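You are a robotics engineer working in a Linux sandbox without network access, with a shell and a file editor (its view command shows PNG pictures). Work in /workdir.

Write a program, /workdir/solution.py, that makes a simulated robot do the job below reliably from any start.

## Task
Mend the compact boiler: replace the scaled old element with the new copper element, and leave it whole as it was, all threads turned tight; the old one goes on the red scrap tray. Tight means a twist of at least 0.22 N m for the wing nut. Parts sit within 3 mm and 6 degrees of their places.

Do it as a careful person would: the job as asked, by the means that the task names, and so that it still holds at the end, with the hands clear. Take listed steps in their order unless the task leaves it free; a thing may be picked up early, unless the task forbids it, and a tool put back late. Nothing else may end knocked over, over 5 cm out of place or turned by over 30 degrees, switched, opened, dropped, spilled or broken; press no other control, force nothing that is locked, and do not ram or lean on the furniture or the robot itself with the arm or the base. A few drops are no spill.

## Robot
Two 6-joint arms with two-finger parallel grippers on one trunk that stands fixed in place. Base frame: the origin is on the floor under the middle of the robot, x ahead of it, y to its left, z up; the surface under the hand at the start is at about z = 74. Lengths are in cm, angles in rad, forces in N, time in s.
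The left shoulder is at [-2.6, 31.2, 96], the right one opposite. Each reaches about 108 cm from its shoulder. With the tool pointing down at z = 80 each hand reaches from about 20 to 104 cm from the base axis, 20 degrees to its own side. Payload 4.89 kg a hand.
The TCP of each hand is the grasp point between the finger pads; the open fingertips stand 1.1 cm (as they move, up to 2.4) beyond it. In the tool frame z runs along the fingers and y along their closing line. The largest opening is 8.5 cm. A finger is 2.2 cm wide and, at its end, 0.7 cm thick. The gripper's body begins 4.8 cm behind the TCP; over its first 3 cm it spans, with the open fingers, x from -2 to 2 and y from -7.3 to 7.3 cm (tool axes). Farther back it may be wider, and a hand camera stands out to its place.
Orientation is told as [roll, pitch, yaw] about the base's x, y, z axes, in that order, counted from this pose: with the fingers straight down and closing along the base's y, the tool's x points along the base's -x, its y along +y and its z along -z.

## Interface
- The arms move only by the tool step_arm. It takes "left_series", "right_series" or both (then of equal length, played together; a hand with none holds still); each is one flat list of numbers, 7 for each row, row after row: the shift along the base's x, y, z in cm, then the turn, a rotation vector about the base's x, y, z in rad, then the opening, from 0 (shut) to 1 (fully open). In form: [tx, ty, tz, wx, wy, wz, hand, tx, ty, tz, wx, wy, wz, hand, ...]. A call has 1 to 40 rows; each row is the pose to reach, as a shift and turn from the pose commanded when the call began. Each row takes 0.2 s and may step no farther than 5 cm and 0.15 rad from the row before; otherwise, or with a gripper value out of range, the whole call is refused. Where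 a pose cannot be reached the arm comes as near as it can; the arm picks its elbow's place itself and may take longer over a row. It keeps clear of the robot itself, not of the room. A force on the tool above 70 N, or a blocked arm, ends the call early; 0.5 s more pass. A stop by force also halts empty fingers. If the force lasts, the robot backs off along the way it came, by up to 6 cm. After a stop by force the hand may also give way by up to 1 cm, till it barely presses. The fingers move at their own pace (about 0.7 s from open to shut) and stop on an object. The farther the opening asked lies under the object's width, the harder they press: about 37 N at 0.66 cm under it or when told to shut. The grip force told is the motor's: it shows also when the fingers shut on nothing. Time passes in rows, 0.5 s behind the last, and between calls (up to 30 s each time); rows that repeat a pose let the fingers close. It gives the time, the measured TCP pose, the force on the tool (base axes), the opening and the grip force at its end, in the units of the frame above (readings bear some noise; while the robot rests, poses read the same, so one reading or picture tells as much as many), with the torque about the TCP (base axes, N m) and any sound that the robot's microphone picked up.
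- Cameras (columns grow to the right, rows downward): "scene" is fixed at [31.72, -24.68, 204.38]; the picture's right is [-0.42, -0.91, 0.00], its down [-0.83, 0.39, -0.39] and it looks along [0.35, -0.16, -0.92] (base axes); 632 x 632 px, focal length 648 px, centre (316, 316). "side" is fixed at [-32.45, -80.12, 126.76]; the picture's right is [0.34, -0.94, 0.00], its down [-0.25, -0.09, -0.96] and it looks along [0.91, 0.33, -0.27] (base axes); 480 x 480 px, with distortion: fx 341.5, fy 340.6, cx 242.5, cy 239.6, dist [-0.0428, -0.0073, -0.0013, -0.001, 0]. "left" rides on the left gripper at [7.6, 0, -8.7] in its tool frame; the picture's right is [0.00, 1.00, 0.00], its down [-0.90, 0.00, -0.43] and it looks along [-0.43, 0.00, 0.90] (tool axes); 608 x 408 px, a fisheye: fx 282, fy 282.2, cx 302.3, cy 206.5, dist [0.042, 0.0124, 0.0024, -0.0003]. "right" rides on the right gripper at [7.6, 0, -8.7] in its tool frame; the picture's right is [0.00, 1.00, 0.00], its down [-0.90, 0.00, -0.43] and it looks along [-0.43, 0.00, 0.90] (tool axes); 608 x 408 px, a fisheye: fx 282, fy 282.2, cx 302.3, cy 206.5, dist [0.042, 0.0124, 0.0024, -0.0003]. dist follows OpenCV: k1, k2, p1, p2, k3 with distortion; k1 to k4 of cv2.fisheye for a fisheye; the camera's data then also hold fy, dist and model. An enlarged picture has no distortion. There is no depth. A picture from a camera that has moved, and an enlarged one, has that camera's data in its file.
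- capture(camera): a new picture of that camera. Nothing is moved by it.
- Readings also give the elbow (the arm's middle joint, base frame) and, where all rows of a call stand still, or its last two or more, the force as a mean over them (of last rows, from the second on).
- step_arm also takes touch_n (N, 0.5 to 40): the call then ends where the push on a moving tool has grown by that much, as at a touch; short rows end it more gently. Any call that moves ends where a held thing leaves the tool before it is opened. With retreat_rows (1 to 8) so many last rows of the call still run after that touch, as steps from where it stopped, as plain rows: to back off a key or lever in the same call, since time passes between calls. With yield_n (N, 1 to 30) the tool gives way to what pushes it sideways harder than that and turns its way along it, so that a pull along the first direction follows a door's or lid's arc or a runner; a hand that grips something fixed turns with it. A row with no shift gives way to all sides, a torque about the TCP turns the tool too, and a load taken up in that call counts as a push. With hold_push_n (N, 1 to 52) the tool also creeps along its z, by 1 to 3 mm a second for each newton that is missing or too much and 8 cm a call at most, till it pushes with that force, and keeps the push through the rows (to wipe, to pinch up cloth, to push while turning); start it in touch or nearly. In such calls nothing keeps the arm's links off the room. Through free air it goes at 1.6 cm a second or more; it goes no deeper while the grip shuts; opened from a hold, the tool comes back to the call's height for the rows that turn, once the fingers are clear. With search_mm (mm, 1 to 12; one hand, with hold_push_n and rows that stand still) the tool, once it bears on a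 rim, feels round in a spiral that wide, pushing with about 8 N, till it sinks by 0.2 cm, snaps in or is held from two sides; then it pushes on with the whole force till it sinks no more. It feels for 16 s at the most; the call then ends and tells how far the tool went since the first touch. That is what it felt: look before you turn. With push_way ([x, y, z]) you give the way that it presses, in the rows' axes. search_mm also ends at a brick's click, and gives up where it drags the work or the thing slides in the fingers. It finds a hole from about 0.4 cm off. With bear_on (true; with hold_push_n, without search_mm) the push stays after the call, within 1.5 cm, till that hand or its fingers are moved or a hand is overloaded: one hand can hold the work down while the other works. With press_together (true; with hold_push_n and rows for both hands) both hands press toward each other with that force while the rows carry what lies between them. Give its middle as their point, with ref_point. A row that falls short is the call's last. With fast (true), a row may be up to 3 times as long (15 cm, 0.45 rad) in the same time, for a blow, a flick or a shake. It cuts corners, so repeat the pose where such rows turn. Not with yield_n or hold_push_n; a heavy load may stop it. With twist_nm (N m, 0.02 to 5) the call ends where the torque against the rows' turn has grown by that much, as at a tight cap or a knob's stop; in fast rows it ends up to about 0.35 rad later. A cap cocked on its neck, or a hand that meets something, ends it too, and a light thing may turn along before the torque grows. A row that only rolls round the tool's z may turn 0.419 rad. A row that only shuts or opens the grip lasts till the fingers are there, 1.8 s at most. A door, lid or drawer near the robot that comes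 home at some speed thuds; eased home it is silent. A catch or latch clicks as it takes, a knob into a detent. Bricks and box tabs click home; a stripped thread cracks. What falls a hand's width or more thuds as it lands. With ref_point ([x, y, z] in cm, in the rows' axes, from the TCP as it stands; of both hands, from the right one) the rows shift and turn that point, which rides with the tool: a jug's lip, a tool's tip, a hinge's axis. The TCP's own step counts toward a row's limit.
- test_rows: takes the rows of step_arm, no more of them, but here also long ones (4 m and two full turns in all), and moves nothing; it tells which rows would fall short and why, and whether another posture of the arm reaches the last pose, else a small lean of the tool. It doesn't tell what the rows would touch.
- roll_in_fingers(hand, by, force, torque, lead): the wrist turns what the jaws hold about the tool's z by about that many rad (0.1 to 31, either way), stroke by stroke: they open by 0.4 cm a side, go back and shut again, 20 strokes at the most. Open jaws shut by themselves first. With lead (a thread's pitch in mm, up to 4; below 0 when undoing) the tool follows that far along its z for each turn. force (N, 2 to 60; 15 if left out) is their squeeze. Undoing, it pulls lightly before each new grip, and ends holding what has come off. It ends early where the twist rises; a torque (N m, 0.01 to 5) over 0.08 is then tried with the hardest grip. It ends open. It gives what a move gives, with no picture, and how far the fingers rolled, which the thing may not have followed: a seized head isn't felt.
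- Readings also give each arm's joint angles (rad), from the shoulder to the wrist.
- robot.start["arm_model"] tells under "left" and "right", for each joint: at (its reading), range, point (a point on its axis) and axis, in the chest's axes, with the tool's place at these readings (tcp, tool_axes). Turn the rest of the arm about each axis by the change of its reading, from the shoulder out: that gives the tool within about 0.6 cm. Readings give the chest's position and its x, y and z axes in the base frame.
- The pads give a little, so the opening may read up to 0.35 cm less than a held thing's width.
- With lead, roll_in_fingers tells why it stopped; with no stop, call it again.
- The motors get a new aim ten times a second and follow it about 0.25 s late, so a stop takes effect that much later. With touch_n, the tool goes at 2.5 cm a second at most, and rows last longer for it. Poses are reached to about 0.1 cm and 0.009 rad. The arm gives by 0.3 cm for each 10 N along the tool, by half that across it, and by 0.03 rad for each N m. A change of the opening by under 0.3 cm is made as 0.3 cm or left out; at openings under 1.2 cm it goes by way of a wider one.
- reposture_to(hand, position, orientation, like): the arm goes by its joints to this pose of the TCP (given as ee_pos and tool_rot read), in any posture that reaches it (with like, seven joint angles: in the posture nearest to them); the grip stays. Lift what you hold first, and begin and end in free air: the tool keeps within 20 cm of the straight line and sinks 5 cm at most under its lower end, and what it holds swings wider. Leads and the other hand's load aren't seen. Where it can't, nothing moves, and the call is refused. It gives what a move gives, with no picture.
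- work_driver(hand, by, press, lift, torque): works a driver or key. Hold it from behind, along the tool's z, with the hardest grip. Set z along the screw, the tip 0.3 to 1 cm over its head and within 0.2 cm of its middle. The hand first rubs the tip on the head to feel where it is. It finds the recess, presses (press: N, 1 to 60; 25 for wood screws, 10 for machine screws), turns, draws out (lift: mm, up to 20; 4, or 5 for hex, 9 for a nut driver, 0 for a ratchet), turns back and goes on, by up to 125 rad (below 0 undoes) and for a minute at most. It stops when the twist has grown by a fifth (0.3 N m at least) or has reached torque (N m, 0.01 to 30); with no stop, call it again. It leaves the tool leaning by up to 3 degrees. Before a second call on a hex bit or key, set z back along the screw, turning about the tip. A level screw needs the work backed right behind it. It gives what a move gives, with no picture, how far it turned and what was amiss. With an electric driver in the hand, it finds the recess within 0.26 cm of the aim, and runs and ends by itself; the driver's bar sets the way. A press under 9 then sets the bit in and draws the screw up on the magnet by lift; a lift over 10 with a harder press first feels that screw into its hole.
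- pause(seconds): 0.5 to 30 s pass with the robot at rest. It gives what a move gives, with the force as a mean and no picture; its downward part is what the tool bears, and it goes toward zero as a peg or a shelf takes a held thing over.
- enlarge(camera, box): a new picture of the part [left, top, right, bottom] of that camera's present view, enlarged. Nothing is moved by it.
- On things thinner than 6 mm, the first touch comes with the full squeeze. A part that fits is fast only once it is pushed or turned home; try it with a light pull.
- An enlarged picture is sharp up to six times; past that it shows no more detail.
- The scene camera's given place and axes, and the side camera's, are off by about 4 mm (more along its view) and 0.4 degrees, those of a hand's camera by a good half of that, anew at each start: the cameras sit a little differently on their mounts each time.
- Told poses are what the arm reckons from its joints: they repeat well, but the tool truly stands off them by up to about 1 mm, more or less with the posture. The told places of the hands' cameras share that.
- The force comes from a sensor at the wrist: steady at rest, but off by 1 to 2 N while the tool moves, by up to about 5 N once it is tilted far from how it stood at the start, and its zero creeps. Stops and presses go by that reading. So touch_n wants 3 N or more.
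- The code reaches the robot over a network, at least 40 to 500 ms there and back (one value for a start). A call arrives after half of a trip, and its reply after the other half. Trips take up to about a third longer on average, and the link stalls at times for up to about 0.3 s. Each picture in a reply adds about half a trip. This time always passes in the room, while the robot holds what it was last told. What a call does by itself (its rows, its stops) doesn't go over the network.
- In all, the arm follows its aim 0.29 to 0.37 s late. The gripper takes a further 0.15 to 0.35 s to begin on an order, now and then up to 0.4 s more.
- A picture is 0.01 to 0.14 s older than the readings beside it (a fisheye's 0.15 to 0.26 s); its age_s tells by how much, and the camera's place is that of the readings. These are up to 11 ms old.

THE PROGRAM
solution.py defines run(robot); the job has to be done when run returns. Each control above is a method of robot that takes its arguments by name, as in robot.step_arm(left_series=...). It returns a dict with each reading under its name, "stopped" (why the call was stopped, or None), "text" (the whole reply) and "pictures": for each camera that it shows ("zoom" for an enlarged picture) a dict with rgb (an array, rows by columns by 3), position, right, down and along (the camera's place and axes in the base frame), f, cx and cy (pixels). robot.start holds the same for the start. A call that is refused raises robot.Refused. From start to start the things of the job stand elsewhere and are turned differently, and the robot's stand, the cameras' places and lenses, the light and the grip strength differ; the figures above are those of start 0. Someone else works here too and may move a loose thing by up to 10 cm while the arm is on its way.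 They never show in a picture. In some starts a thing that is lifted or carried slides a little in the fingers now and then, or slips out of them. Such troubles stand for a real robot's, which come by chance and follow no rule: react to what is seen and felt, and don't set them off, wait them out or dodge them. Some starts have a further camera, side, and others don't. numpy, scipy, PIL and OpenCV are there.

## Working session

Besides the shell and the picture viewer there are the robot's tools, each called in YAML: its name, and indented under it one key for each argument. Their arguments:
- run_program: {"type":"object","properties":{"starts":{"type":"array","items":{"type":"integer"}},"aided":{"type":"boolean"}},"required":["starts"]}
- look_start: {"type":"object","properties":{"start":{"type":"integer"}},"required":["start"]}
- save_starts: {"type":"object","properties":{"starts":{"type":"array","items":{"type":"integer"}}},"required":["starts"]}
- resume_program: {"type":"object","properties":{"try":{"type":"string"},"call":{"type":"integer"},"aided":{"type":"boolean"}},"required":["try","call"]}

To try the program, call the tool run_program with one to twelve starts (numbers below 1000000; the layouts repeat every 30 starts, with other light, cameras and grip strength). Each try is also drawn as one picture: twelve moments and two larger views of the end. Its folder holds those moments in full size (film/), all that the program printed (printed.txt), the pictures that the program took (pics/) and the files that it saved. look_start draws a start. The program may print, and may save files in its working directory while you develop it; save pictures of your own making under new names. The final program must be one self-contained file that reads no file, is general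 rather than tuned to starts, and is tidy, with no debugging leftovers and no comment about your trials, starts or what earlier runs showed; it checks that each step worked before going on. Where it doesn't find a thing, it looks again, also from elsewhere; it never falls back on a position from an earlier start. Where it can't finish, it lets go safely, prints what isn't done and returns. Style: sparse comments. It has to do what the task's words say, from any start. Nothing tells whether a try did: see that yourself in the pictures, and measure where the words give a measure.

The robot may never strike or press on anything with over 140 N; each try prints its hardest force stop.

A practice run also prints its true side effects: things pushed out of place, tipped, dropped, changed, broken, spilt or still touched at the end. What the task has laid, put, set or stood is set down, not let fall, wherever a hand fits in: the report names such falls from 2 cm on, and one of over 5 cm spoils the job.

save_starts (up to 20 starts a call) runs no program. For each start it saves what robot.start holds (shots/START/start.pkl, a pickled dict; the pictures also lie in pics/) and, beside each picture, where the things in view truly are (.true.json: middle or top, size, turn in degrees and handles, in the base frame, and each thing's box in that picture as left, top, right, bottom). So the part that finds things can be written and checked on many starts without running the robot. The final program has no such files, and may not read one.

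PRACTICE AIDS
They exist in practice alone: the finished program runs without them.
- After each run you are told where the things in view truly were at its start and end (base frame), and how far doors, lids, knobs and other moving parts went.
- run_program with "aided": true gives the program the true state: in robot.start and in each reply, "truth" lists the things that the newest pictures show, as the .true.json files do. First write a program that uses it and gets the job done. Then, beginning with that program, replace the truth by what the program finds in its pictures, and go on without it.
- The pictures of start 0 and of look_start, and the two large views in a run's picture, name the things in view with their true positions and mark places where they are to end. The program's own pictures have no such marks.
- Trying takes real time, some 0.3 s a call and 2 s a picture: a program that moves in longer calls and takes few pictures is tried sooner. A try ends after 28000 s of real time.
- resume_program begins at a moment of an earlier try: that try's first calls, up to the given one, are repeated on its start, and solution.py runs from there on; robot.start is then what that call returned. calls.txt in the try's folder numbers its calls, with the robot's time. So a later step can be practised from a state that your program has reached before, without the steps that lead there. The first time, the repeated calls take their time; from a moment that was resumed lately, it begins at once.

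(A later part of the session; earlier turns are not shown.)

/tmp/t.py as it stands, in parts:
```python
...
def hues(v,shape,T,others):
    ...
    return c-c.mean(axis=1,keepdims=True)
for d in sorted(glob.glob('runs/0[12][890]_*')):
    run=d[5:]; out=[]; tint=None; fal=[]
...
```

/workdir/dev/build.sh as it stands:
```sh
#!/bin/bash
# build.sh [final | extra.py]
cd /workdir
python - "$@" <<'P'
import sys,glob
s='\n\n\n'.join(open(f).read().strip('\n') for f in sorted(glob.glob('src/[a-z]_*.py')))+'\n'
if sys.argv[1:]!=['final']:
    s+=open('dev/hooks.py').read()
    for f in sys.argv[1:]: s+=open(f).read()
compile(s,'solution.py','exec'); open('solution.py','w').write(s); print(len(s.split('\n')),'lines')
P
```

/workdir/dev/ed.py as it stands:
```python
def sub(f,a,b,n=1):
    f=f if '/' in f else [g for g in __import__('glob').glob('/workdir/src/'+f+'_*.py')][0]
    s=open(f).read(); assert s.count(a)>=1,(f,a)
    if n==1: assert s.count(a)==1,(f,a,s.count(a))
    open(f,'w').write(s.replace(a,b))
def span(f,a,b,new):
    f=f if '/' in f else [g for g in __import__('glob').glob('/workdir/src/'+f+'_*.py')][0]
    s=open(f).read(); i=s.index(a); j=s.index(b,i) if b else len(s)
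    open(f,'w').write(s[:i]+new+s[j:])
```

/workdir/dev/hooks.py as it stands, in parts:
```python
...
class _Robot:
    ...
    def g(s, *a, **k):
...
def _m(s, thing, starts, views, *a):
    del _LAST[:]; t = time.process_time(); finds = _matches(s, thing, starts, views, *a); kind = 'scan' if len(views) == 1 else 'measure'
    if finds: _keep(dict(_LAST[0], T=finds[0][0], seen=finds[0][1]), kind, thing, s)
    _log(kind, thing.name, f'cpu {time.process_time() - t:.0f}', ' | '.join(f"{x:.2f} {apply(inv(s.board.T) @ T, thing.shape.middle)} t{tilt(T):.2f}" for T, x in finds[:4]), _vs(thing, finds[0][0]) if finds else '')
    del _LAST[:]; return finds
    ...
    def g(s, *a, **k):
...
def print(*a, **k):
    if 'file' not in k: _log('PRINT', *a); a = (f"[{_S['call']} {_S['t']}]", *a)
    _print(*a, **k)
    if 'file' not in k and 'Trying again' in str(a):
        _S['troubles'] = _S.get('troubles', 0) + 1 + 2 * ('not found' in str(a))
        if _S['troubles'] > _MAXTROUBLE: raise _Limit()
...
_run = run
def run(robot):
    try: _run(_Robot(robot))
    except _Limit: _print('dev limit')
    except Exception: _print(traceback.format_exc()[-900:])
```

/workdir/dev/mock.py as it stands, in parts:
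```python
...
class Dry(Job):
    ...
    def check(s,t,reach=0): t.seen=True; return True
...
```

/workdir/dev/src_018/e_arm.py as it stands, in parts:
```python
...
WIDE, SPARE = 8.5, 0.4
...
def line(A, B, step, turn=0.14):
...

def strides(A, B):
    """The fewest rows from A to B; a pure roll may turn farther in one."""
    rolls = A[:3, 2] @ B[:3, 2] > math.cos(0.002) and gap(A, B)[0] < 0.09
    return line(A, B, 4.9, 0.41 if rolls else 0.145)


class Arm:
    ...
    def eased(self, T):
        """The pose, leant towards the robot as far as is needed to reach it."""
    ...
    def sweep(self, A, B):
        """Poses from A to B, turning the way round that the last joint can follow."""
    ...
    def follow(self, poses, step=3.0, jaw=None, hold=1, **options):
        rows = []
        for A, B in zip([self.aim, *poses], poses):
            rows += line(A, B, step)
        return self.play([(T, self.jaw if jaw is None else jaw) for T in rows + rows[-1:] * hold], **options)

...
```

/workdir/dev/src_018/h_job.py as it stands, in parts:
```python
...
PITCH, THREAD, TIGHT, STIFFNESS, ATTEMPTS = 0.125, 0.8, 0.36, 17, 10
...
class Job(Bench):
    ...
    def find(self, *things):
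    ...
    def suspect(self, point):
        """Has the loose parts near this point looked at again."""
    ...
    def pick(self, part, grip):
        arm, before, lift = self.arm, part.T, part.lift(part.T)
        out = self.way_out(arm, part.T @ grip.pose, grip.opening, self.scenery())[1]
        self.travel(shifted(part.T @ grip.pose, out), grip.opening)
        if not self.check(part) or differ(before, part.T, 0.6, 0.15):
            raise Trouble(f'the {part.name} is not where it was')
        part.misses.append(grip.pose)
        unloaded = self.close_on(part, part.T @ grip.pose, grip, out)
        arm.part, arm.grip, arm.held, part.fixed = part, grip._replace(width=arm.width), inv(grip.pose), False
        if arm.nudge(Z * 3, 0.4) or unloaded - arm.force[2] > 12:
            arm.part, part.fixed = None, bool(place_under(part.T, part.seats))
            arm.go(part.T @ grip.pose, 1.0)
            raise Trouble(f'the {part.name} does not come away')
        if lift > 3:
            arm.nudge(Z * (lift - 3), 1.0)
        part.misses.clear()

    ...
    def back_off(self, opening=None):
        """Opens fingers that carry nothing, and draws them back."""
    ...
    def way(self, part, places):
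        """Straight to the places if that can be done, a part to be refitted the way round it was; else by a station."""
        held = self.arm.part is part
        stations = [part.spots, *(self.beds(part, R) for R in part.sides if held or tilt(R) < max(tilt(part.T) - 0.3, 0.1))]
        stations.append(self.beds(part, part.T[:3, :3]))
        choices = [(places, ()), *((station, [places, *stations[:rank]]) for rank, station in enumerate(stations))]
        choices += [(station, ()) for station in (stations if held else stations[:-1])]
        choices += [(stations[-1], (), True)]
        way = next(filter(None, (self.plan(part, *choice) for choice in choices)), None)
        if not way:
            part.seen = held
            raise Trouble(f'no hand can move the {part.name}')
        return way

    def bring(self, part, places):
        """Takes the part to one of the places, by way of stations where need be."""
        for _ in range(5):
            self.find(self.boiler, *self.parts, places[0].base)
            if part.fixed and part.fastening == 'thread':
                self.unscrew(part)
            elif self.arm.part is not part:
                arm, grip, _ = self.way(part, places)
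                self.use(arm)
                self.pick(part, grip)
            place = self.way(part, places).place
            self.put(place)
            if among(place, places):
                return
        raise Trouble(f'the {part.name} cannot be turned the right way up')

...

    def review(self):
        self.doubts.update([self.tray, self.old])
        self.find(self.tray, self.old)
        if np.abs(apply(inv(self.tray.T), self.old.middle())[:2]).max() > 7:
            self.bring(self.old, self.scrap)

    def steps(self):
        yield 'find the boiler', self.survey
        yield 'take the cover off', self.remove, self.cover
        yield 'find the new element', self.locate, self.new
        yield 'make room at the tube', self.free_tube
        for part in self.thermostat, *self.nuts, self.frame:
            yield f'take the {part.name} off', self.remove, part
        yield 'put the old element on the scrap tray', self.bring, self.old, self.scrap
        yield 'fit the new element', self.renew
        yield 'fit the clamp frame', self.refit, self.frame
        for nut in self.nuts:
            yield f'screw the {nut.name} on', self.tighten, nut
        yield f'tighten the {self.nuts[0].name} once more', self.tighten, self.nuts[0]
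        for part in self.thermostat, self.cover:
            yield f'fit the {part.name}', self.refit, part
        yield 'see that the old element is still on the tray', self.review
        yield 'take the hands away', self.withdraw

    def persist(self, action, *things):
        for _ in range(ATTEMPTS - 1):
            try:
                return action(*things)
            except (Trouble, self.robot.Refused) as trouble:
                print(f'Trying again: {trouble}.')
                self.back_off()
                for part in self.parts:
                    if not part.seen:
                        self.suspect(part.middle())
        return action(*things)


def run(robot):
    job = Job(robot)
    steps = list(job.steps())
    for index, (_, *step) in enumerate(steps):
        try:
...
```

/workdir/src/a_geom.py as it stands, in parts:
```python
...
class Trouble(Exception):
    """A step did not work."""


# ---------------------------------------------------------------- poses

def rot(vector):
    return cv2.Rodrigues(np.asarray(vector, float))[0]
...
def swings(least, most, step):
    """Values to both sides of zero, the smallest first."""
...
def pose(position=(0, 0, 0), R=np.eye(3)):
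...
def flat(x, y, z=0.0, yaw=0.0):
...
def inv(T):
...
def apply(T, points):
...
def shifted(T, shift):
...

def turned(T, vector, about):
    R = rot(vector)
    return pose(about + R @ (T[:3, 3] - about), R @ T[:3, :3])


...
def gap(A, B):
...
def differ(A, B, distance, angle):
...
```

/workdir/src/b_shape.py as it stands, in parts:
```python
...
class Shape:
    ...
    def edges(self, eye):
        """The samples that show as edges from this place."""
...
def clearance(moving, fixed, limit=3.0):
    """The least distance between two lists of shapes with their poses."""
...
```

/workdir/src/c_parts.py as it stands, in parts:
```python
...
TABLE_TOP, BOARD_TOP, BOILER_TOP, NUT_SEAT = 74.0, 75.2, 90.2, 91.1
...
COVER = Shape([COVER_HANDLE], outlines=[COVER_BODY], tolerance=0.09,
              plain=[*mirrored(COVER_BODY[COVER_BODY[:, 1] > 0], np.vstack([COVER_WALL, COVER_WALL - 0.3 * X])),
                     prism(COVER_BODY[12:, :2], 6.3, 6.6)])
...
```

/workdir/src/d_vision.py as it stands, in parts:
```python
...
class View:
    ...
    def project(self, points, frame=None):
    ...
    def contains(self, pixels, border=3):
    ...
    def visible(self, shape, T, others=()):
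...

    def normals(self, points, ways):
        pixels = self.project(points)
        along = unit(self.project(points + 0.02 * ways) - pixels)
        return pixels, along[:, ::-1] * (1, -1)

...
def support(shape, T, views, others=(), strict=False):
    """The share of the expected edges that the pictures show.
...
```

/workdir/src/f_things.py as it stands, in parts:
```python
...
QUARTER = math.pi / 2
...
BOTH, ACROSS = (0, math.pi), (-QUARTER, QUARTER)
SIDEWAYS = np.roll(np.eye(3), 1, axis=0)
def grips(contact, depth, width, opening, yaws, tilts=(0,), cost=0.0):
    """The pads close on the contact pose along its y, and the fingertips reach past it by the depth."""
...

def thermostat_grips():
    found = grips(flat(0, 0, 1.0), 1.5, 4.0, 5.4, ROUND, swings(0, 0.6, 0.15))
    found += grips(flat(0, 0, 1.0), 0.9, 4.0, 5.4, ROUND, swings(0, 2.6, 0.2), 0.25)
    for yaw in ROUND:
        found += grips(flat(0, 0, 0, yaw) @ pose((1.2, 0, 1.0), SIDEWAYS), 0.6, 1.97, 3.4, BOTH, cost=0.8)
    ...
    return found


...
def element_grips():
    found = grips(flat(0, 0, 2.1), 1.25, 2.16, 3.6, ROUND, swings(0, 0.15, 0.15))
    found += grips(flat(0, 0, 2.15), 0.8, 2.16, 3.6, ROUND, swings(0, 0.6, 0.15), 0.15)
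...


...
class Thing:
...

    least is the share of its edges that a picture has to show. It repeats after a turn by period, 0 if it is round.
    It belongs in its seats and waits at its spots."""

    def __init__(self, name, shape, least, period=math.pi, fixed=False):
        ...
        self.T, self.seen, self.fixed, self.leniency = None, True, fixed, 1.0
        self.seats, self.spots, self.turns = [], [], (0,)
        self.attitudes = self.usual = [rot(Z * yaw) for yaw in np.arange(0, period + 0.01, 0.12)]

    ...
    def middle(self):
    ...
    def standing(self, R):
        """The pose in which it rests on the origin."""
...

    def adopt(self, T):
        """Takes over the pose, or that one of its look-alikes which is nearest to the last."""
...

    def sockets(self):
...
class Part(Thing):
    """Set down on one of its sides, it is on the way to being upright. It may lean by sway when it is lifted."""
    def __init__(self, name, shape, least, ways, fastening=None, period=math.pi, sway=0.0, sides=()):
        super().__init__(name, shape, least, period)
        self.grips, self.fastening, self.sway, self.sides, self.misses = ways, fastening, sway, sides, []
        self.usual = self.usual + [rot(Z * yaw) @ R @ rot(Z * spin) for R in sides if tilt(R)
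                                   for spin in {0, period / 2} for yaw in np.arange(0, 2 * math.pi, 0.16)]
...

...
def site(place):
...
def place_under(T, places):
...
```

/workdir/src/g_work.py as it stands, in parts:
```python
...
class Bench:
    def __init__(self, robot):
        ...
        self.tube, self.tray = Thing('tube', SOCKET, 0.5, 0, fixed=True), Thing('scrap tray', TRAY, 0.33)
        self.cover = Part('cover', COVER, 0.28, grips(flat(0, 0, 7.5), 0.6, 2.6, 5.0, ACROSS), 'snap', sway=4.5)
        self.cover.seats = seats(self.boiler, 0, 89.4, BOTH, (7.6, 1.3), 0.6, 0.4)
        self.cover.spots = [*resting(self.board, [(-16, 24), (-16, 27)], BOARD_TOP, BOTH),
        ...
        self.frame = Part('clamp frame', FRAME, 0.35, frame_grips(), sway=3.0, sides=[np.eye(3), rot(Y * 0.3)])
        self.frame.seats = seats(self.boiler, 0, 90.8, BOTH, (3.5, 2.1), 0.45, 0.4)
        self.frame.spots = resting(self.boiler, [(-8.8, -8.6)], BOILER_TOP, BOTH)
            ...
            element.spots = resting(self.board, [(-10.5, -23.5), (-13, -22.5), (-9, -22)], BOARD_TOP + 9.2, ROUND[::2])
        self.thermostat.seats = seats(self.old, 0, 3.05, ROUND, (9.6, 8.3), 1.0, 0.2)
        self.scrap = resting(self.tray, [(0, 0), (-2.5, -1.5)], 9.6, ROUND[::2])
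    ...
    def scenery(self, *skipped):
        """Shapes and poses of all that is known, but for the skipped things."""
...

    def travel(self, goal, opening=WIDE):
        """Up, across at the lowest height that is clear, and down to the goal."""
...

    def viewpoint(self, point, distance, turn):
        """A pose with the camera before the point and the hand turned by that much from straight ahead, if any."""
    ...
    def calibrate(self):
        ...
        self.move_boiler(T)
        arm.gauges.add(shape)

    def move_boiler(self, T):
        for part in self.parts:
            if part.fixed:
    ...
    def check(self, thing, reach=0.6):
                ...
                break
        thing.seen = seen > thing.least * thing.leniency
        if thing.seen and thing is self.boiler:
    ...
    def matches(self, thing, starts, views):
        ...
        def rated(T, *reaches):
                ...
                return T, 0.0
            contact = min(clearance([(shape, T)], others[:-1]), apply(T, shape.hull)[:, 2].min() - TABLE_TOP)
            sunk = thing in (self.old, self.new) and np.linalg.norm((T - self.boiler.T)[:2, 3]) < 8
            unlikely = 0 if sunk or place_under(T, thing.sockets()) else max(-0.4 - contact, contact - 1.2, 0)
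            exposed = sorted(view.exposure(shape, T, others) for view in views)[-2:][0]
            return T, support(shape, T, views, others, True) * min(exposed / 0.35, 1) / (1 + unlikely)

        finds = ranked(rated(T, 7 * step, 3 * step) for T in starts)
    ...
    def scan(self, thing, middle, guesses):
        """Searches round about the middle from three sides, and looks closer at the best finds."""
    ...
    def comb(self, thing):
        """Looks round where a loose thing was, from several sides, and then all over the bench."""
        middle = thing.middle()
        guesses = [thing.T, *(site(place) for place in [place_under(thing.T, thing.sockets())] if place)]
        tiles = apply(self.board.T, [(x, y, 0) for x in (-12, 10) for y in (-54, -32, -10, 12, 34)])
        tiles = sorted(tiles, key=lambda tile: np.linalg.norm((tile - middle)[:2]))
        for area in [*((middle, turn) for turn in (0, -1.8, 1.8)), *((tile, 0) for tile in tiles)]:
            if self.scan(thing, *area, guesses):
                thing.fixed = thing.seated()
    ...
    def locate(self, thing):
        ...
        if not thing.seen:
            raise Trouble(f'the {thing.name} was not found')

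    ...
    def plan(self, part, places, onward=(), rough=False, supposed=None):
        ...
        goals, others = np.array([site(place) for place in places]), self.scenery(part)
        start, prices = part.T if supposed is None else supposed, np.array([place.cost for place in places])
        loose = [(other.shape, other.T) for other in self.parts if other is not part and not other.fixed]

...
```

```bash
cd /workdir && sed -i "s#sorted(glob.glob('runs/0\[12\]\[890\]_\*'))#sorted(glob.glob('runs/01[89]_*')+glob.glob('runs/020_*'))#" /tmp/t.py && python /tmp/t.py 2>&1 | sed 's/np.float64//g' | cut -c10-
```

```text
32 [-0.14 -0.    0.14] 1.00 0.99 0.99 1.00 false []
35 [-0.09 -0.    0.09] 1.00 1.00 1.00 1.00 false []
36 [-0.1  0.   0.1] 1.00 0.99 0.99 1.00 false []
40 [-0.09  0.01  0.08] 1.00 1.00 1.00 1.00 false []
44 [-0.03 -0.02  0.04] 0.99 1.00 1.00 1.00 false []
7 [-0.01 -0.01  0.01] 1.00 1.00 1.00 1.00 false []
60 [-0.1   0.02  0.08] 1.00 1.00 1.00 1.00 false []
61 [-0.07  0.02  0.06] 1.00 0.99 0.99 1.00 false []
62 [-0.13  0.    0.13] 0.99 0.99 0.99 1.00 false []
63 [-0.07 -0.01  0.08] 1.00 1.00 1.00 1.00 false []
64 [-0.09  0.    0.09] 1.00 1.00 1.00 1.00 false []
65 [-0.02  0.01  0.  ] 0.99 1.00 1.00 0.99 false []
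66 [-0.07 -0.01  0.07] 1.00 0.99 0.99 1.00 false []
68 [-0.04  0.01  0.03] 1.00 1.00 1.00 1.00 false []
69 [-0.08  0.01  0.07] 1.00 1.00 0.99 1.00 false []
71 [-0.1   0.01  0.09] 1.00 1.00 1.00 1.00 false []
72 [-0.05  0.02  0.03] 0.99 1.00 1.00 0.99 false []
73 [-0.12  0.    0.12] 0.99 0.95 0.95 1.00 false []
100 [-0.09  0.    0.09] 1.00 1.00 1.00 0.99 0.99 false []
101 [-0.08  0.01  0.07] 0.99 0.99 1.00 1.00 1.00 false []
102 [-0.06  0.01  0.05] 1.00 false [(0.41), (0.4), (0.23), (0.23), (0.13)]
90 [-0.17  0.02  0.16] 1.00 1.00 1.00 1.00 1.00 0.99 1.00 1.00 0.99 1.00 1.00 0.99 1.00 1.00 1.00 false [(1.0), (0.94), (0.92), (0.92), (0.89)]
91 [-0.11  0.    0.11] 1.00 false [(0.58), (0.22), (0.19), (0.12), (0.09)]
93 [-0.09  0.01  0.08] 1.00 1.00 1.00 1.00 false []
94 [-0.11  0.    0.11] 1.00 1.00 1.00 1.00 false []
95 [-0.07 -0.    0.07] 1.00 false [(0.35), (0.24), (0.22), (0.19), (0.16)]
96 [-0.07 -0.01  0.08] 1.00 0.99 false []
97 [-0.09 -0.    0.08] 0.99 false [(0.55), (0.54), (0.53), (0.53), (0.53)]
98 [-0.08 -0.01  0.09] 1.00 1.00 1.00 false []
99 [-0.09  0.01  0.08] 1.00 1.00 1.00 1.00 1.00 1.00 false []
```

```bash
cd /workdir && PYTHONPATH=dev python - <<'E'
from ed import *
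sub('d','''    def normals(self, points, ways):''','''    def hues(self, shape, T, others):
        """Colours without their brightness, taken a little inside the shape's edges."""
        points = 0.7 * shape.points[self.visible(shape, T, others)] + 0.3 * shape.middle
        pixels = self.project(apply(T, points)).round().astype(int)
        columns, rows = pixels[self.contains(pixels)].T
        colours = np.log(cv2.blur(self.rgb, (5, 5))[rows, columns] + 14.0)
        return colours - colours.mean(axis=1, keepdims=True)

    def normals(self, points, ways):''')
sub('f','''def thermostat_grips():''','''def cover_grips():
    found = grips(flat(0, 0, 7.5), 0.6, 2.6, 5.0, ACROSS)
    found += grips(flat(0, 0, 7.7), 0.4, 2.6, 5.0, ACROSS, swings(0.2, 0.6, 0.2), 0.25)
    found += grips(flat(0, 0, 8.2), 0.5, 2.6, 5.0, ACROSS, swings(0.8, 1.0, 0.2), 0.4)
    for side, y in itertools.product((-1, 1), (-4, 0, 4)):
        found += grips(flat(5.2 * side, y, 0.6), 0.9, 0.3, 1.8, ACROSS, swings(2.1, math.pi, 0.17), 0.8)
        found += grips(flat(0, 0, 0, QUARTER * (1 - side)) @ pose((4.9, y, 3.3), SIDEWAYS), 0.9, 6.7, WIDE, BOTH,
                       swings(0, 0.9, 0.15), 1.0)
    return found


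def thermostat_grips():''')
sub('f','''    It belongs in its seats and waits at its spots."""
''','''    It belongs in its seats and waits at its spots. If it is all of one colour, tint holds that."""
''')
sub('f','''        self.seats, self.spots, self.turns = [], [], (0,)
''','''        self.seats, self.spots, self.turns, self.tint = [], [], (0,), None
''')
sub('f','''    def adopt(self, T):''','''    def likeness(self, T, views, others):
        if self.tint is None:
            return 1.0
        errors = np.linalg.norm(np.vstack([view.hues(self.shape, T, others) for view in views]) - self.tint, axis=1)
        return (np.exp(-(errors / 0.2) ** 4).sum() / (len(errors) + 1)) ** 2

    def adopt(self, T):''')
sub('f','''        self.grips, self.fastening, self.sway, self.sides, self.misses = ways, fastening, sway, sides, []
''','''        self.grips, self.fastening, self.sway, self.sides = ways, fastening, sway, sides
        self.misses, self.haunts = [], []
''')
sub('g','''Part('cover', COVER, 0.28, grips(flat(0, 0, 7.5), 0.6, 2.6, 5.0, ACROSS), 'snap', sway=4.5)''',
'''Part('cover', COVER, 0.26, cover_grips(), 'snap', sway=4.5, sides=[np.eye(3), rot(X * 1.625)])''')
sub('g','''            contact = min(clearance([(shape, T)], others[:-1]), apply(T, shape.hull)[:, 2].min() - TABLE_TOP)
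''','''            contact = min(clearance([(shape, T)], others[:-1]), clearance([(shape, T)], others[-1:]) + 2,
                          apply(T, shape.hull)[:, 2].min() - TABLE_TOP)
''')
sub('g','''            return T, support(shape, T, views, others, True) * min(exposed / 0.35, 1) / (1 + unlikely)
''','''            seen = support(shape, T, views, others, True) * thing.likeness(T, views, others)
            return T, seen * min(exposed / 0.35, 1) / (1 + unlikely)
''')
sub('g','thing.seen = seen > thing.least * thing.leniency','thing.seen = seen * thing.likeness(T, [view], others) > thing.least * thing.leniency')
sub('g','''        arm.gauges.add(shape)
''','''        arm.gauges.add(shape)
        if shut:
            self.cover.tint = np.median(np.vstack([view.hues(COVER, self.cover.T, []) for view in views]), axis=0)
''')
span('g','    def travel(','    def viewpoint(','''    def route(self, start, goal):
        """Poses from start to goal, whatever their height. A load keeps from the table's edge until it is low."""
        arm, stations = self.arm, [start, goal]
        low, high = sorted(stations, key=lambda T: T[2, 3])
        outside = -apply(inv(self.board.T), low[:3, 3])[0]
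        inside = shifted(low, self.board.T[:3, 0] * (outside - 2) + 6 * Z)
        if arm.part and outside > 13 and (high - low)[2, 3] > 10 and self.room(arm, arm.eased(inside), arm.width) > 1:
            stations.insert(1, inside)
        return [T for A, B in zip(stations, stations[1:]) for T in arm.sweep(A, B)]

    def travel(self, goal, opening=WIDE):
        """Up, across at the lowest height that is clear, and down to the goal. A load stays low wherever it can."""
        arm = self.arm
        arm.aim = start = arm.pose
        jaw, ends, route = 0 if arm.part else opening, (start[2, 3], goal[2, 3]), self.route(start, goal)

        def room(T, height):
            return self.room(arm, arm.eased(raised(T, height)), max(jaw, arm.width))

        for margin, top in itertools.product((1.2, 0.0), max(ends) + np.arange(30)):
            if all(room(T, top) > margin for T in route):
                break
        else:
            raise Trouble('there is no clear way for the hand')
        heights = [top] * len(route)
        for index, T in enumerate(route if arm.part else ()):
            while heights[index] - 1.5 > min(ends) and room(T, heights[index] - 1.5) > 2:
                heights[index] -= 1.5
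        across = [raised(T, max(heights[max(index - 1, 0):index + 2])) for index, T in enumerate(route)]
        if arm.follow([arm.eased(T) for T in polyline([start, *across, across[-1], goal], 3.2)], 3.6, jaw):
            raise Trouble('the hand was stopped on its way')

''')
sub('a','def turned(','''def raised(T, height):
    return pose((*T[:2, 3], height), T[:3, :3])


def turned(''')
sub('e','def strides(','''def polyline(poses, step):
    return [T for A, B in zip(poses, poses[1:]) for T in line(A, B, step)]


def strides(''')
sub('e','''        rows = []
        for A, B in zip([self.aim, *poses], poses):
            rows += line(A, B, step)
''','''        rows = polyline([self.aim, *poses], step)
''')
sub('g','''        start, prices = part.T if supposed is None else supposed, np.array([place.cost for place in places])
''','''        start = part.T if supposed is None else supposed
        prices = np.array([place.cost + 0.11 * gap(start, goal)[1] for place, goal in zip(places, goals)])
''')
sub('g','ROUND, (9.6, 8.3), 1.0, 0.2)','ROUND, (9.6, 8.3), 1.0, 0.4)')
sub('g','BOTH, (7.6, 1.3), 0.6, 0.4)','BOTH, (7.6, 1.3), 0.6, 0.7)')
sub('g','BOTH, (3.5, 2.1), 0.45, 0.4)','BOTH, (3.5, 2.1), 0.45, 0.7)')
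sub('g','''        guesses = [thing.T, *(site(place) for place in [place_under(thing.T, thing.sockets())] if place)]
''','''        guesses = [thing.T, *(min(map(site, places), key=lambda T: sum(gap(T, thing.T)))
                              for places in (thing.seats, thing.spots) if places)]
''')
sub('f','''
        self.misses, self.haunts = [], []
''','''
        self.misses = []
''')
sub('g','''        for area in [*((middle, turn) for turn in (0, -1.8, 1.8)), *((tile, 0) for tile in tiles)]:
            if self.scan(thing, *area, guesses):''','''        for area in middle, *tiles:
            if self.scan(thing, area, guesses):''')
sub('g','"""Looks round where a loose thing was, from several sides, and then all over the bench."""','"""Looks round where a loose thing was, and then all over the bench."""')
sub('h','''        self.travel(shifted(part.T @ grip.pose, out), grip.opening)
        if not self.check(part) or differ(before, part.T, 0.6, 0.15):
            raise Trouble(f'the {part.name} is not where it was')
        part.misses.append(grip.pose)
''','''        part.misses.append(grip.pose)
        self.travel(shifted(part.T @ grip.pose, out), grip.opening)
        if not self.check(part) or differ(before, part.T, 0.6, 0.15):
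            part.misses.pop()
            raise Trouble(f'the {part.name} is not where it was')
''')
sub('/workdir/dev/hooks.py',"kind = 'scan' if len(views) == 1 else 'measure'","kind = 'measure' if sys._getframe(1).f_code.co_name == 'measure' else 'scan'")
E
cat dev/t_plan.py; python dev/mock.py 0 7
```

```text
import sys,time; sys.path.insert(0,'dev')
import mock; from mock import *
def stable(shape,com):
    h=ConvexHull(shape.hull); out=[]
    for eq,sx in zip(h.equations,h.simplices):
        n=eq[:3]; on=shape.hull[np.abs(shape.hull@n+eq[3])<0.01]; R=rot(-lean(-n)) if n[2]<0.999 else rot(X*math.pi)
        P=(on@R.T)[:,:2].astype(np.float32); c=R@com
        m=cv2.pointPolygonTest(cv2.convexHull(P),tuple(map(float,c[:2])),True)
        if m>0.04*abs(com@n+eq[3]) and not any(np.allclose(R,o,atol=0.02) for o in out): out.append(R)
    return out
COM={'thermostat':(0,0,0.2),'left wing nut':(0,0,0.8),'clamp frame':(0,0,0.4),'new element':(0,0,-1.8),'cover':(0,0,4)}
def case(name,seed,tl=None):
    rng=np.random.default_rng(seed); n=int(rng.integers(15)); j,B=setup(n); j.survey(); j.locate(j.new)
    part=[p for p in j.parts if p.name==name][0]
    order=[j.cover,j.thermostat,*j.nuts,j.frame,j.old,j.new]
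    if tilt(j.new.T)<0.5 and np.linalg.norm((j.new.T-j.tube.T)[:2,3])<9: j.new.T=site(j.new.spots[3])
    for p in order[:order.index(part)]:
        p.T=site(j.scrap[0] if p is j.old else p.spots[2*(p is j.nuts[1])]); p.fixed=False
    Rs=[rot(Y*1.36),rot(Y*math.pi)] if name=='thermostat' else stable(part.shape,np.array(COM[name]))
    tilts=sorted({round(tilt(R),1) for R in Rs}); tl=tl if tl is not None else tilts[seed%len(tilts)]
    Rs=[R for R in Rs if round(tilt(R),1)==tl]; R=Rs[rng.integers(len(Rs))]
    while True:
        xy=rng.uniform((-17,-10),(3,10)) if 'nut' in name else rng.uniform((-18,-42),(19,-10)) if 'element' in name else rng.uniform((-18,-42),(10,14)); g=j.ground(apply(B,[(*xy,0)]),part)[0]
        T=pose(g)@part.standing(rot(Z*rng.uniform(0,7))@R); P=apply(T,part.shape.hull); P=P[P[:,2]<g[2]+0.1]
        if np.ptp(j.ground(P,part)[:,2])<0.1 and clearance([(part.shape,shifted(T,Z*0.3))],j.scenery(part))>0.1 and (g[2]>90.1 or g[2]<80 or seed%3==0): break
    part.T,part.fixed=T,False; t0=time.time()
    try: j.bring(part,part.seats if part is j.new else part.spots); r='ok'
    except (Trouble,AssertionError) as e: r='FAIL '+str(e)
    print(f'{name} seed {seed} layout {n} at {xy.round(1)} z {g[2]:.0f} tilt {tl} moves {j.moves}: {r} cpu {time.time()-t0:.0f}',flush=True)
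    return j
_put=Dry.put; Dry.moves=0
def put(s,p): s.moves+=1; _put(s,p)
Dry.put=put
if __name__=='__main__':
    mock.VERB=len(sys.argv)>4
    for seed in range(int(sys.argv[2]),int(sys.argv[3])): case(sys.argv[1],seed)
layout 0 new at [  9.892 -27.377  84.4  ]
   cover           right pick lean 0.00 spin  0.99 slack 11.9 | put (-16.0,24.0) tilt 0.0 lean 0.00 spin  0.63 slack  6.4 w 2.6
   thermostat      right pick lean 0.00 spin -0.32 slack 13.2 | put (-10.2,-33.1) tilt 0.0 lean 0.00 spin  0.14 slack 42.6 w 4.0
   left wing nut   right pick lean 0.00 spin  0.29 slack  7.2 | put (-8.8,5.3) tilt 0.0 lean 0.00 spin -0.71 slack 15.9 w 1.47
   right wing nut  right pick lean 0.00 spin  0.29 slack 17.3 | put (-8.8,2.0) tilt 0.0 lean 0.00 spin -0.67 slack 18.4 w 1.47
   clamp frame     right pick lean 0.00 spin  0.99 slack 13.9 | put (-8.8,-8.6) tilt 0.0 lean 0.00 spin  1.03 slack 25.9 w 5.6
   old element     right pick lean 0.15 spin  0.22 slack 17.8 | put (-2.5,25.0) tilt 0.0 lean 0.15 spin -0.04 slack  1.9 w 2.16
   new element     right pick lean 0.00 spin -0.18 slack 21.5 | put (0.0,0.0) tilt 0.0 lean 0.00 spin  0.21 slack 13.7 w 2.16
   clamp frame     right pick lean 0.00 spin  1.03 slack 25.9 | put (0.0,0.0) tilt 0.0 lean 0.00 spin  0.99 slack 13.9 w 5.6
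   left wing nut   right pick lean 0.00 spin -0.71 slack 15.9 | put (0.0,7.8) tilt 0.0 lean 0.00 spin -0.66 slack  8.3 w 1.47
   right wing nut  right pick lean 0.00 spin -0.67 slack 18.4 | put (0.0,-7.8) tilt 0.0 lean 0.00 spin -0.48 slack 18.5 w 1.47
   thermostat      right pick lean 0.00 spin  0.14 slack 42.6 | put (0.0,0.0) tilt 0.0 lean 0.00 spin -0.32 slack 13.2 w 4.0
   cover           right pick lean 0.00 spin  0.63 slack  6.4 | put (0.0,0.0) tilt 0.0 lean 0.00 spin  0.99 slack 11.9 w 2.6
   ok sim 539s cpu 4.1s
layout 7 new at [ 10.407 -27.913  84.4  ]
   cover           left  pick lean 0.00 spin -1.38 slack  4.5 | put (-16.0,24.0) tilt 0.0 lean 0.00 spin -1.71 slack 29.1 w 2.6
   thermostat      left  pick lean 0.15 spin -0.08 slack  9.7 | put (-10.2,-33.1) tilt 0.0 lean 0.15 spin  0.34 slack  3.0 w 4.0
   left wing nut   left  pick lean 0.00 spin  0.29 slack  7.3 | put (-8.8,5.3) tilt 0.0 lean 0.00 spin  0.14 slack 16.1 w 1.47
   right wing nut  left  pick lean 0.00 spin  0.29 slack  2.2 | put (-8.8,2.0) tilt 0.0 lean 0.00 spin  0.18 slack 15.0 w 1.47
   clamp frame     left  pick lean 0.00 spin -1.38 slack  6.3 | put (-8.8,-8.6) tilt 0.0 lean 0.00 spin -1.25 slack 10.9 w 5.6
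   old element     left  pick lean 0.00 spin  0.19 slack  6.2 | put (0.0,26.5) tilt 0.0 lean 0.00 spin -0.14 slack 12.5 w 2.16
   new element     right pick lean 0.60 spin -0.47 slack  2.7 | put (0.0,0.0) tilt 0.0 lean 0.60 spin  0.08 slack  2.7 w 2.16
   clamp frame     left  pick lean 0.00 spin -1.25 slack 10.9 | put (0.0,0.0) tilt 0.0 lean 0.00 spin -1.38 slack  6.3 w 5.6
   left wing nut   left  pick lean 0.00 spin  0.14 slack 16.1 | put (0.0,7.8) tilt 0.0 lean 0.00 spin  0.09 slack  8.3 w 1.47
   right wing nut  left  pick lean 0.00 spin  0.18 slack 15.0 | put (0.0,-7.8) tilt 0.0 lean 0.00 spin  0.28 slack  3.2 w 1.47
   thermostat      left  pick lean 0.15 spin  0.34 slack  3.0 | put (0.0,0.0) tilt 0.0 lean 0.15 spin -0.08 slack  9.7 w 4.0
   cover           left  pick lean 0.00 spin -1.71 slack 29.1 | put (0.0,0.0) tilt 0.0 lean 0.00 spin -1.38 slack  4.5 w 2.6
   ok sim 580s cpu 4.3s
```

```bash
cd /workdir && PYTHONPATH=dev python - <<'E'
from ed import *
f='/workdir/dev/t_plan.py'
sub(f,"""    while True:
        xy=""","""    while name in('cover','old element'):
        xy=rng.uniform((-16,16),(9,40)); g=apply(B,(*xy,74)); T=pose(g)@part.standing(rot(Z*rng.uniform(0,7))@R)
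        while clearance([(part.shape,T)],j.scenery(part))<-0.03 and g[2]<80: T=shifted(T,0.1*Z); g[2]+=0.1
        if g[2]<(78.5 if name=='cover' else 76.5): break
    while name not in('cover','old element'):
        xy=""")
sub(f,"part.seats if part is j.new else part.spots","part.seats if part is j.new else j.scrap if part is j.old else part.spots")
sub(f,"'cover':(0,0,4)}","'cover':(0,0,4.7),'old element':(0,0,-1.8)}")
E
export OMP_NUM_THREADS=1; (timeout 500 python dev/t_plan.py cover 0 24 > /tmp/m1.txt 2>&1 &) ; timeout 500 python dev/t_plan.py "old element" 0 20 > /tmp/m2.txt 2>&1; sleep 30; cat /tmp/m1.txt /tmp/m2.txt | cut -c1-130
```

```text
cover seed 0 layout 12 at [ 4.3 37.9] z 75 tilt 0.0 moves 1: ok cpu 0
cover seed 1 layout 7 at [ 7.8 19.5] z 78 tilt 1.6 moves 2: ok cpu 2
cover seed 2 layout 12 at [-8.5 35.5] z 78 tilt 2.7 moves 2: ok cpu 2
cover seed 3 layout 12 at [-10.1  35.2] z 78 tilt 3.1 moves 2: ok cpu 2
cover seed 4 layout 10 at [-0.8 25. ] z 78 tilt 0.0 moves 1: ok cpu 0
cover seed 5 layout 10 at [ 4.2 28.4] z 78 tilt 1.6 moves 2: ok cpu 5
cover seed 6 layout 6 at [-7.4 24.9] z 78 tilt 2.7 moves 2: ok cpu 1
cover seed 7 layout 14 at [ 6.4 34.6] z 78 tilt 3.1 moves 2: ok cpu 2
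cover seed 8 layout 10 at [ 5.7 25.4] z 78 tilt 0.0 moves 1: ok cpu 0
cover seed 9 layout 6 at [-8.8 30.5] z 78 tilt 1.6 moves 5: FAIL the cover cannot be turned the right way up cpu 67
cover seed 10 layout 11 at [-10.8  35.9] z 78 tilt 2.7 moves 2: ok cpu 1
cover seed 11 layout 2 at [-3.5 30.4] z 76 tilt 3.1 moves 2: ok cpu 2
cover seed 12 layout 9 at [ 7.7 20.5] z 75 tilt 0.0 moves 1: ok cpu 0
cover seed 13 layout 13 at [ 5.4 35.5] z 78 tilt 1.6 moves 2: ok cpu 2
cover seed 14 layout 2 at [-7.  32.9] z 78 tilt 2.7 moves 2: ok cpu 2
cover seed 15 layout 13 at [ 4.4 24.3] z 76 tilt 3.1 moves 2: ok cpu 2
cover seed 16 layout 8 at [-11.4  32.7] z 75 tilt 0.0 moves 1: ok cpu 0
old element seed 0 layout 12 at [ 2.2 29. ] z 76 tilt 0.0 moves 1: ok cpu 1
old element seed 1 layout 7 at [-5.8 29.2] z 76 tilt 1.3 moves 2: ok cpu 5
old element seed 2 layout 12 at [ 0.7 26.1] z 76 tilt 1.4 moves 1: ok cpu 2
old element seed 3 layout 12 at [-1.4 27.3] z 76 tilt 2.4 moves 3: ok cpu 9
old element seed 4 layout 10 at [-3.2 39.4] z 76 tilt 3.1 moves 1: FAIL (np.float64(0.01492317057355308), np.float64(-2.6011813507
old element seed 5 layout 10 at [ 4.2 28.4] z 76 tilt 0.0 moves 1: ok cpu 0
old element seed 6 layout 6 at [-4.6 28.9] z 76 tilt 1.3 moves 1: ok cpu 2
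old element seed 7 layout 14 at [-3.1 27.2] z 76 tilt 1.4 moves 1: ok cpu 1
old element seed 8 layout 10 at [ 5.7 25.4] z 76 tilt 2.4 moves 2: ok cpu 6
old element seed 9 layout 6 at [ 4.8 39.6] z 76 tilt 3.1 moves 3: ok cpu 11
old element seed 10 layout 11 at [ 5.  26.2] z 76 tilt 0.0 moves 1: ok cpu 1
old element seed 11 layout 2 at [-12.8  38.8] z 75 tilt 1.3 moves 1: ok cpu 1
old element seed 12 layout 9 at [-3.5 26.8] z 76 tilt 1.4 moves 2: ok cpu 4
old element seed 13 layout 13 at [-14.1  38.7] z 75 tilt 2.4 moves 2: ok cpu 3
old element seed 14 layout 2 at [-7.  32.9] z 76 tilt 3.1 moves 3: ok cpu 10
old element seed 15 layout 13 at [ 4.4 24.3] z 76 tilt 0.0 moves 1: ok cpu 1
old element seed 16 layout 8 at [-2.  25.8] z 76 tilt 1.3 moves 1: ok cpu 1
old element seed 17 layout 11 at [-1.8 26.8] z 76 tilt 1.4 moves 1: ok cpu 1
old element seed 18 layout 13 at [ 1.9 22.7] z 76 tilt 2.4 moves 2: ok cpu 3
old element seed 19 layout 8 at [ 7.1 22.6] z 76 tilt 3.1 moves 2: ok cpu 6
```

```bash
cd /workdir && PYTHONPATH=dev python - <<'E'
from ed import *
sub('a','''    """A step did not work."""
''','''    """A step did not work."""


class DeadEnd(Trouble):
    """A step did not work, and trying again is unlikely to help."""
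''')
sub('f','2.16, 3.6,','2.16, 3.3,',2)
sub('g',"raise Trouble(f'the {thing.name} was not found')","raise DeadEnd(f'the {thing.name} was not found')")
sub('h',"raise Trouble(f'no hand can move","raise DeadEnd(f'no hand can move")
sub('h',"raise Trouble(f'the {part.name} cannot be turned","raise DeadEnd(f'the {part.name} cannot be turned")
span('h','    def review(self):','    def steps(','''    def scrapped(self):
        self.find(self.tray, self.old)
        x, y, z = apply(inv(self.tray.T), self.old.middle())
        return not self.arm.part and max(abs(x), abs(y)) < 7.5 and z < 8

    def discard(self):
        try:
            self.bring(self.old, self.scrap)
        except DeadEnd:
            if not self.scrapped():
                raise

    def review(self):
        self.doubts.update([self.tray, self.old])
        if not self.scrapped():
            self.discard()

''')
sub('h',"self.bring, self.old, self.scrap","self.discard")
span('h','    def persist(','def run(','''    def persist(self, action, *things):
        patience = ATTEMPTS
        while True:
            try:
                return action(*things)
            except (Trouble, self.robot.Refused) as trouble:
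                patience -= 4 if isinstance(trouble, DeadEnd) else 1
                if patience <= 0:
                    raise
                print(f'Trying again: {trouble}.')
                self.back_off()
                for part in self.parts:
                    if not part.seen:
                        self.suspect(part.middle())


''')
sub('/workdir/dev/hooks.py',"2 * ('not found' in str(a))","6 * ('not found' in str(a))")
E
export OMP_NUM_THREADS=1; (timeout 550 python dev/mock.py 0 1 2 3 4 5 6 7 > /tmp/m1.txt 2>&1 &) ; timeout 550 python dev/mock.py 8 9 10 11 12 13 14 > /tmp/m2.txt 2>&1; sleep 12; cat /tmp/m1.txt /tmp/m2.txt | grep -v "pick lean" | grep -c " ok "; dev/build.sh dev/x_drop.py dev/x4.py
```

```text
15
1828 lines
```

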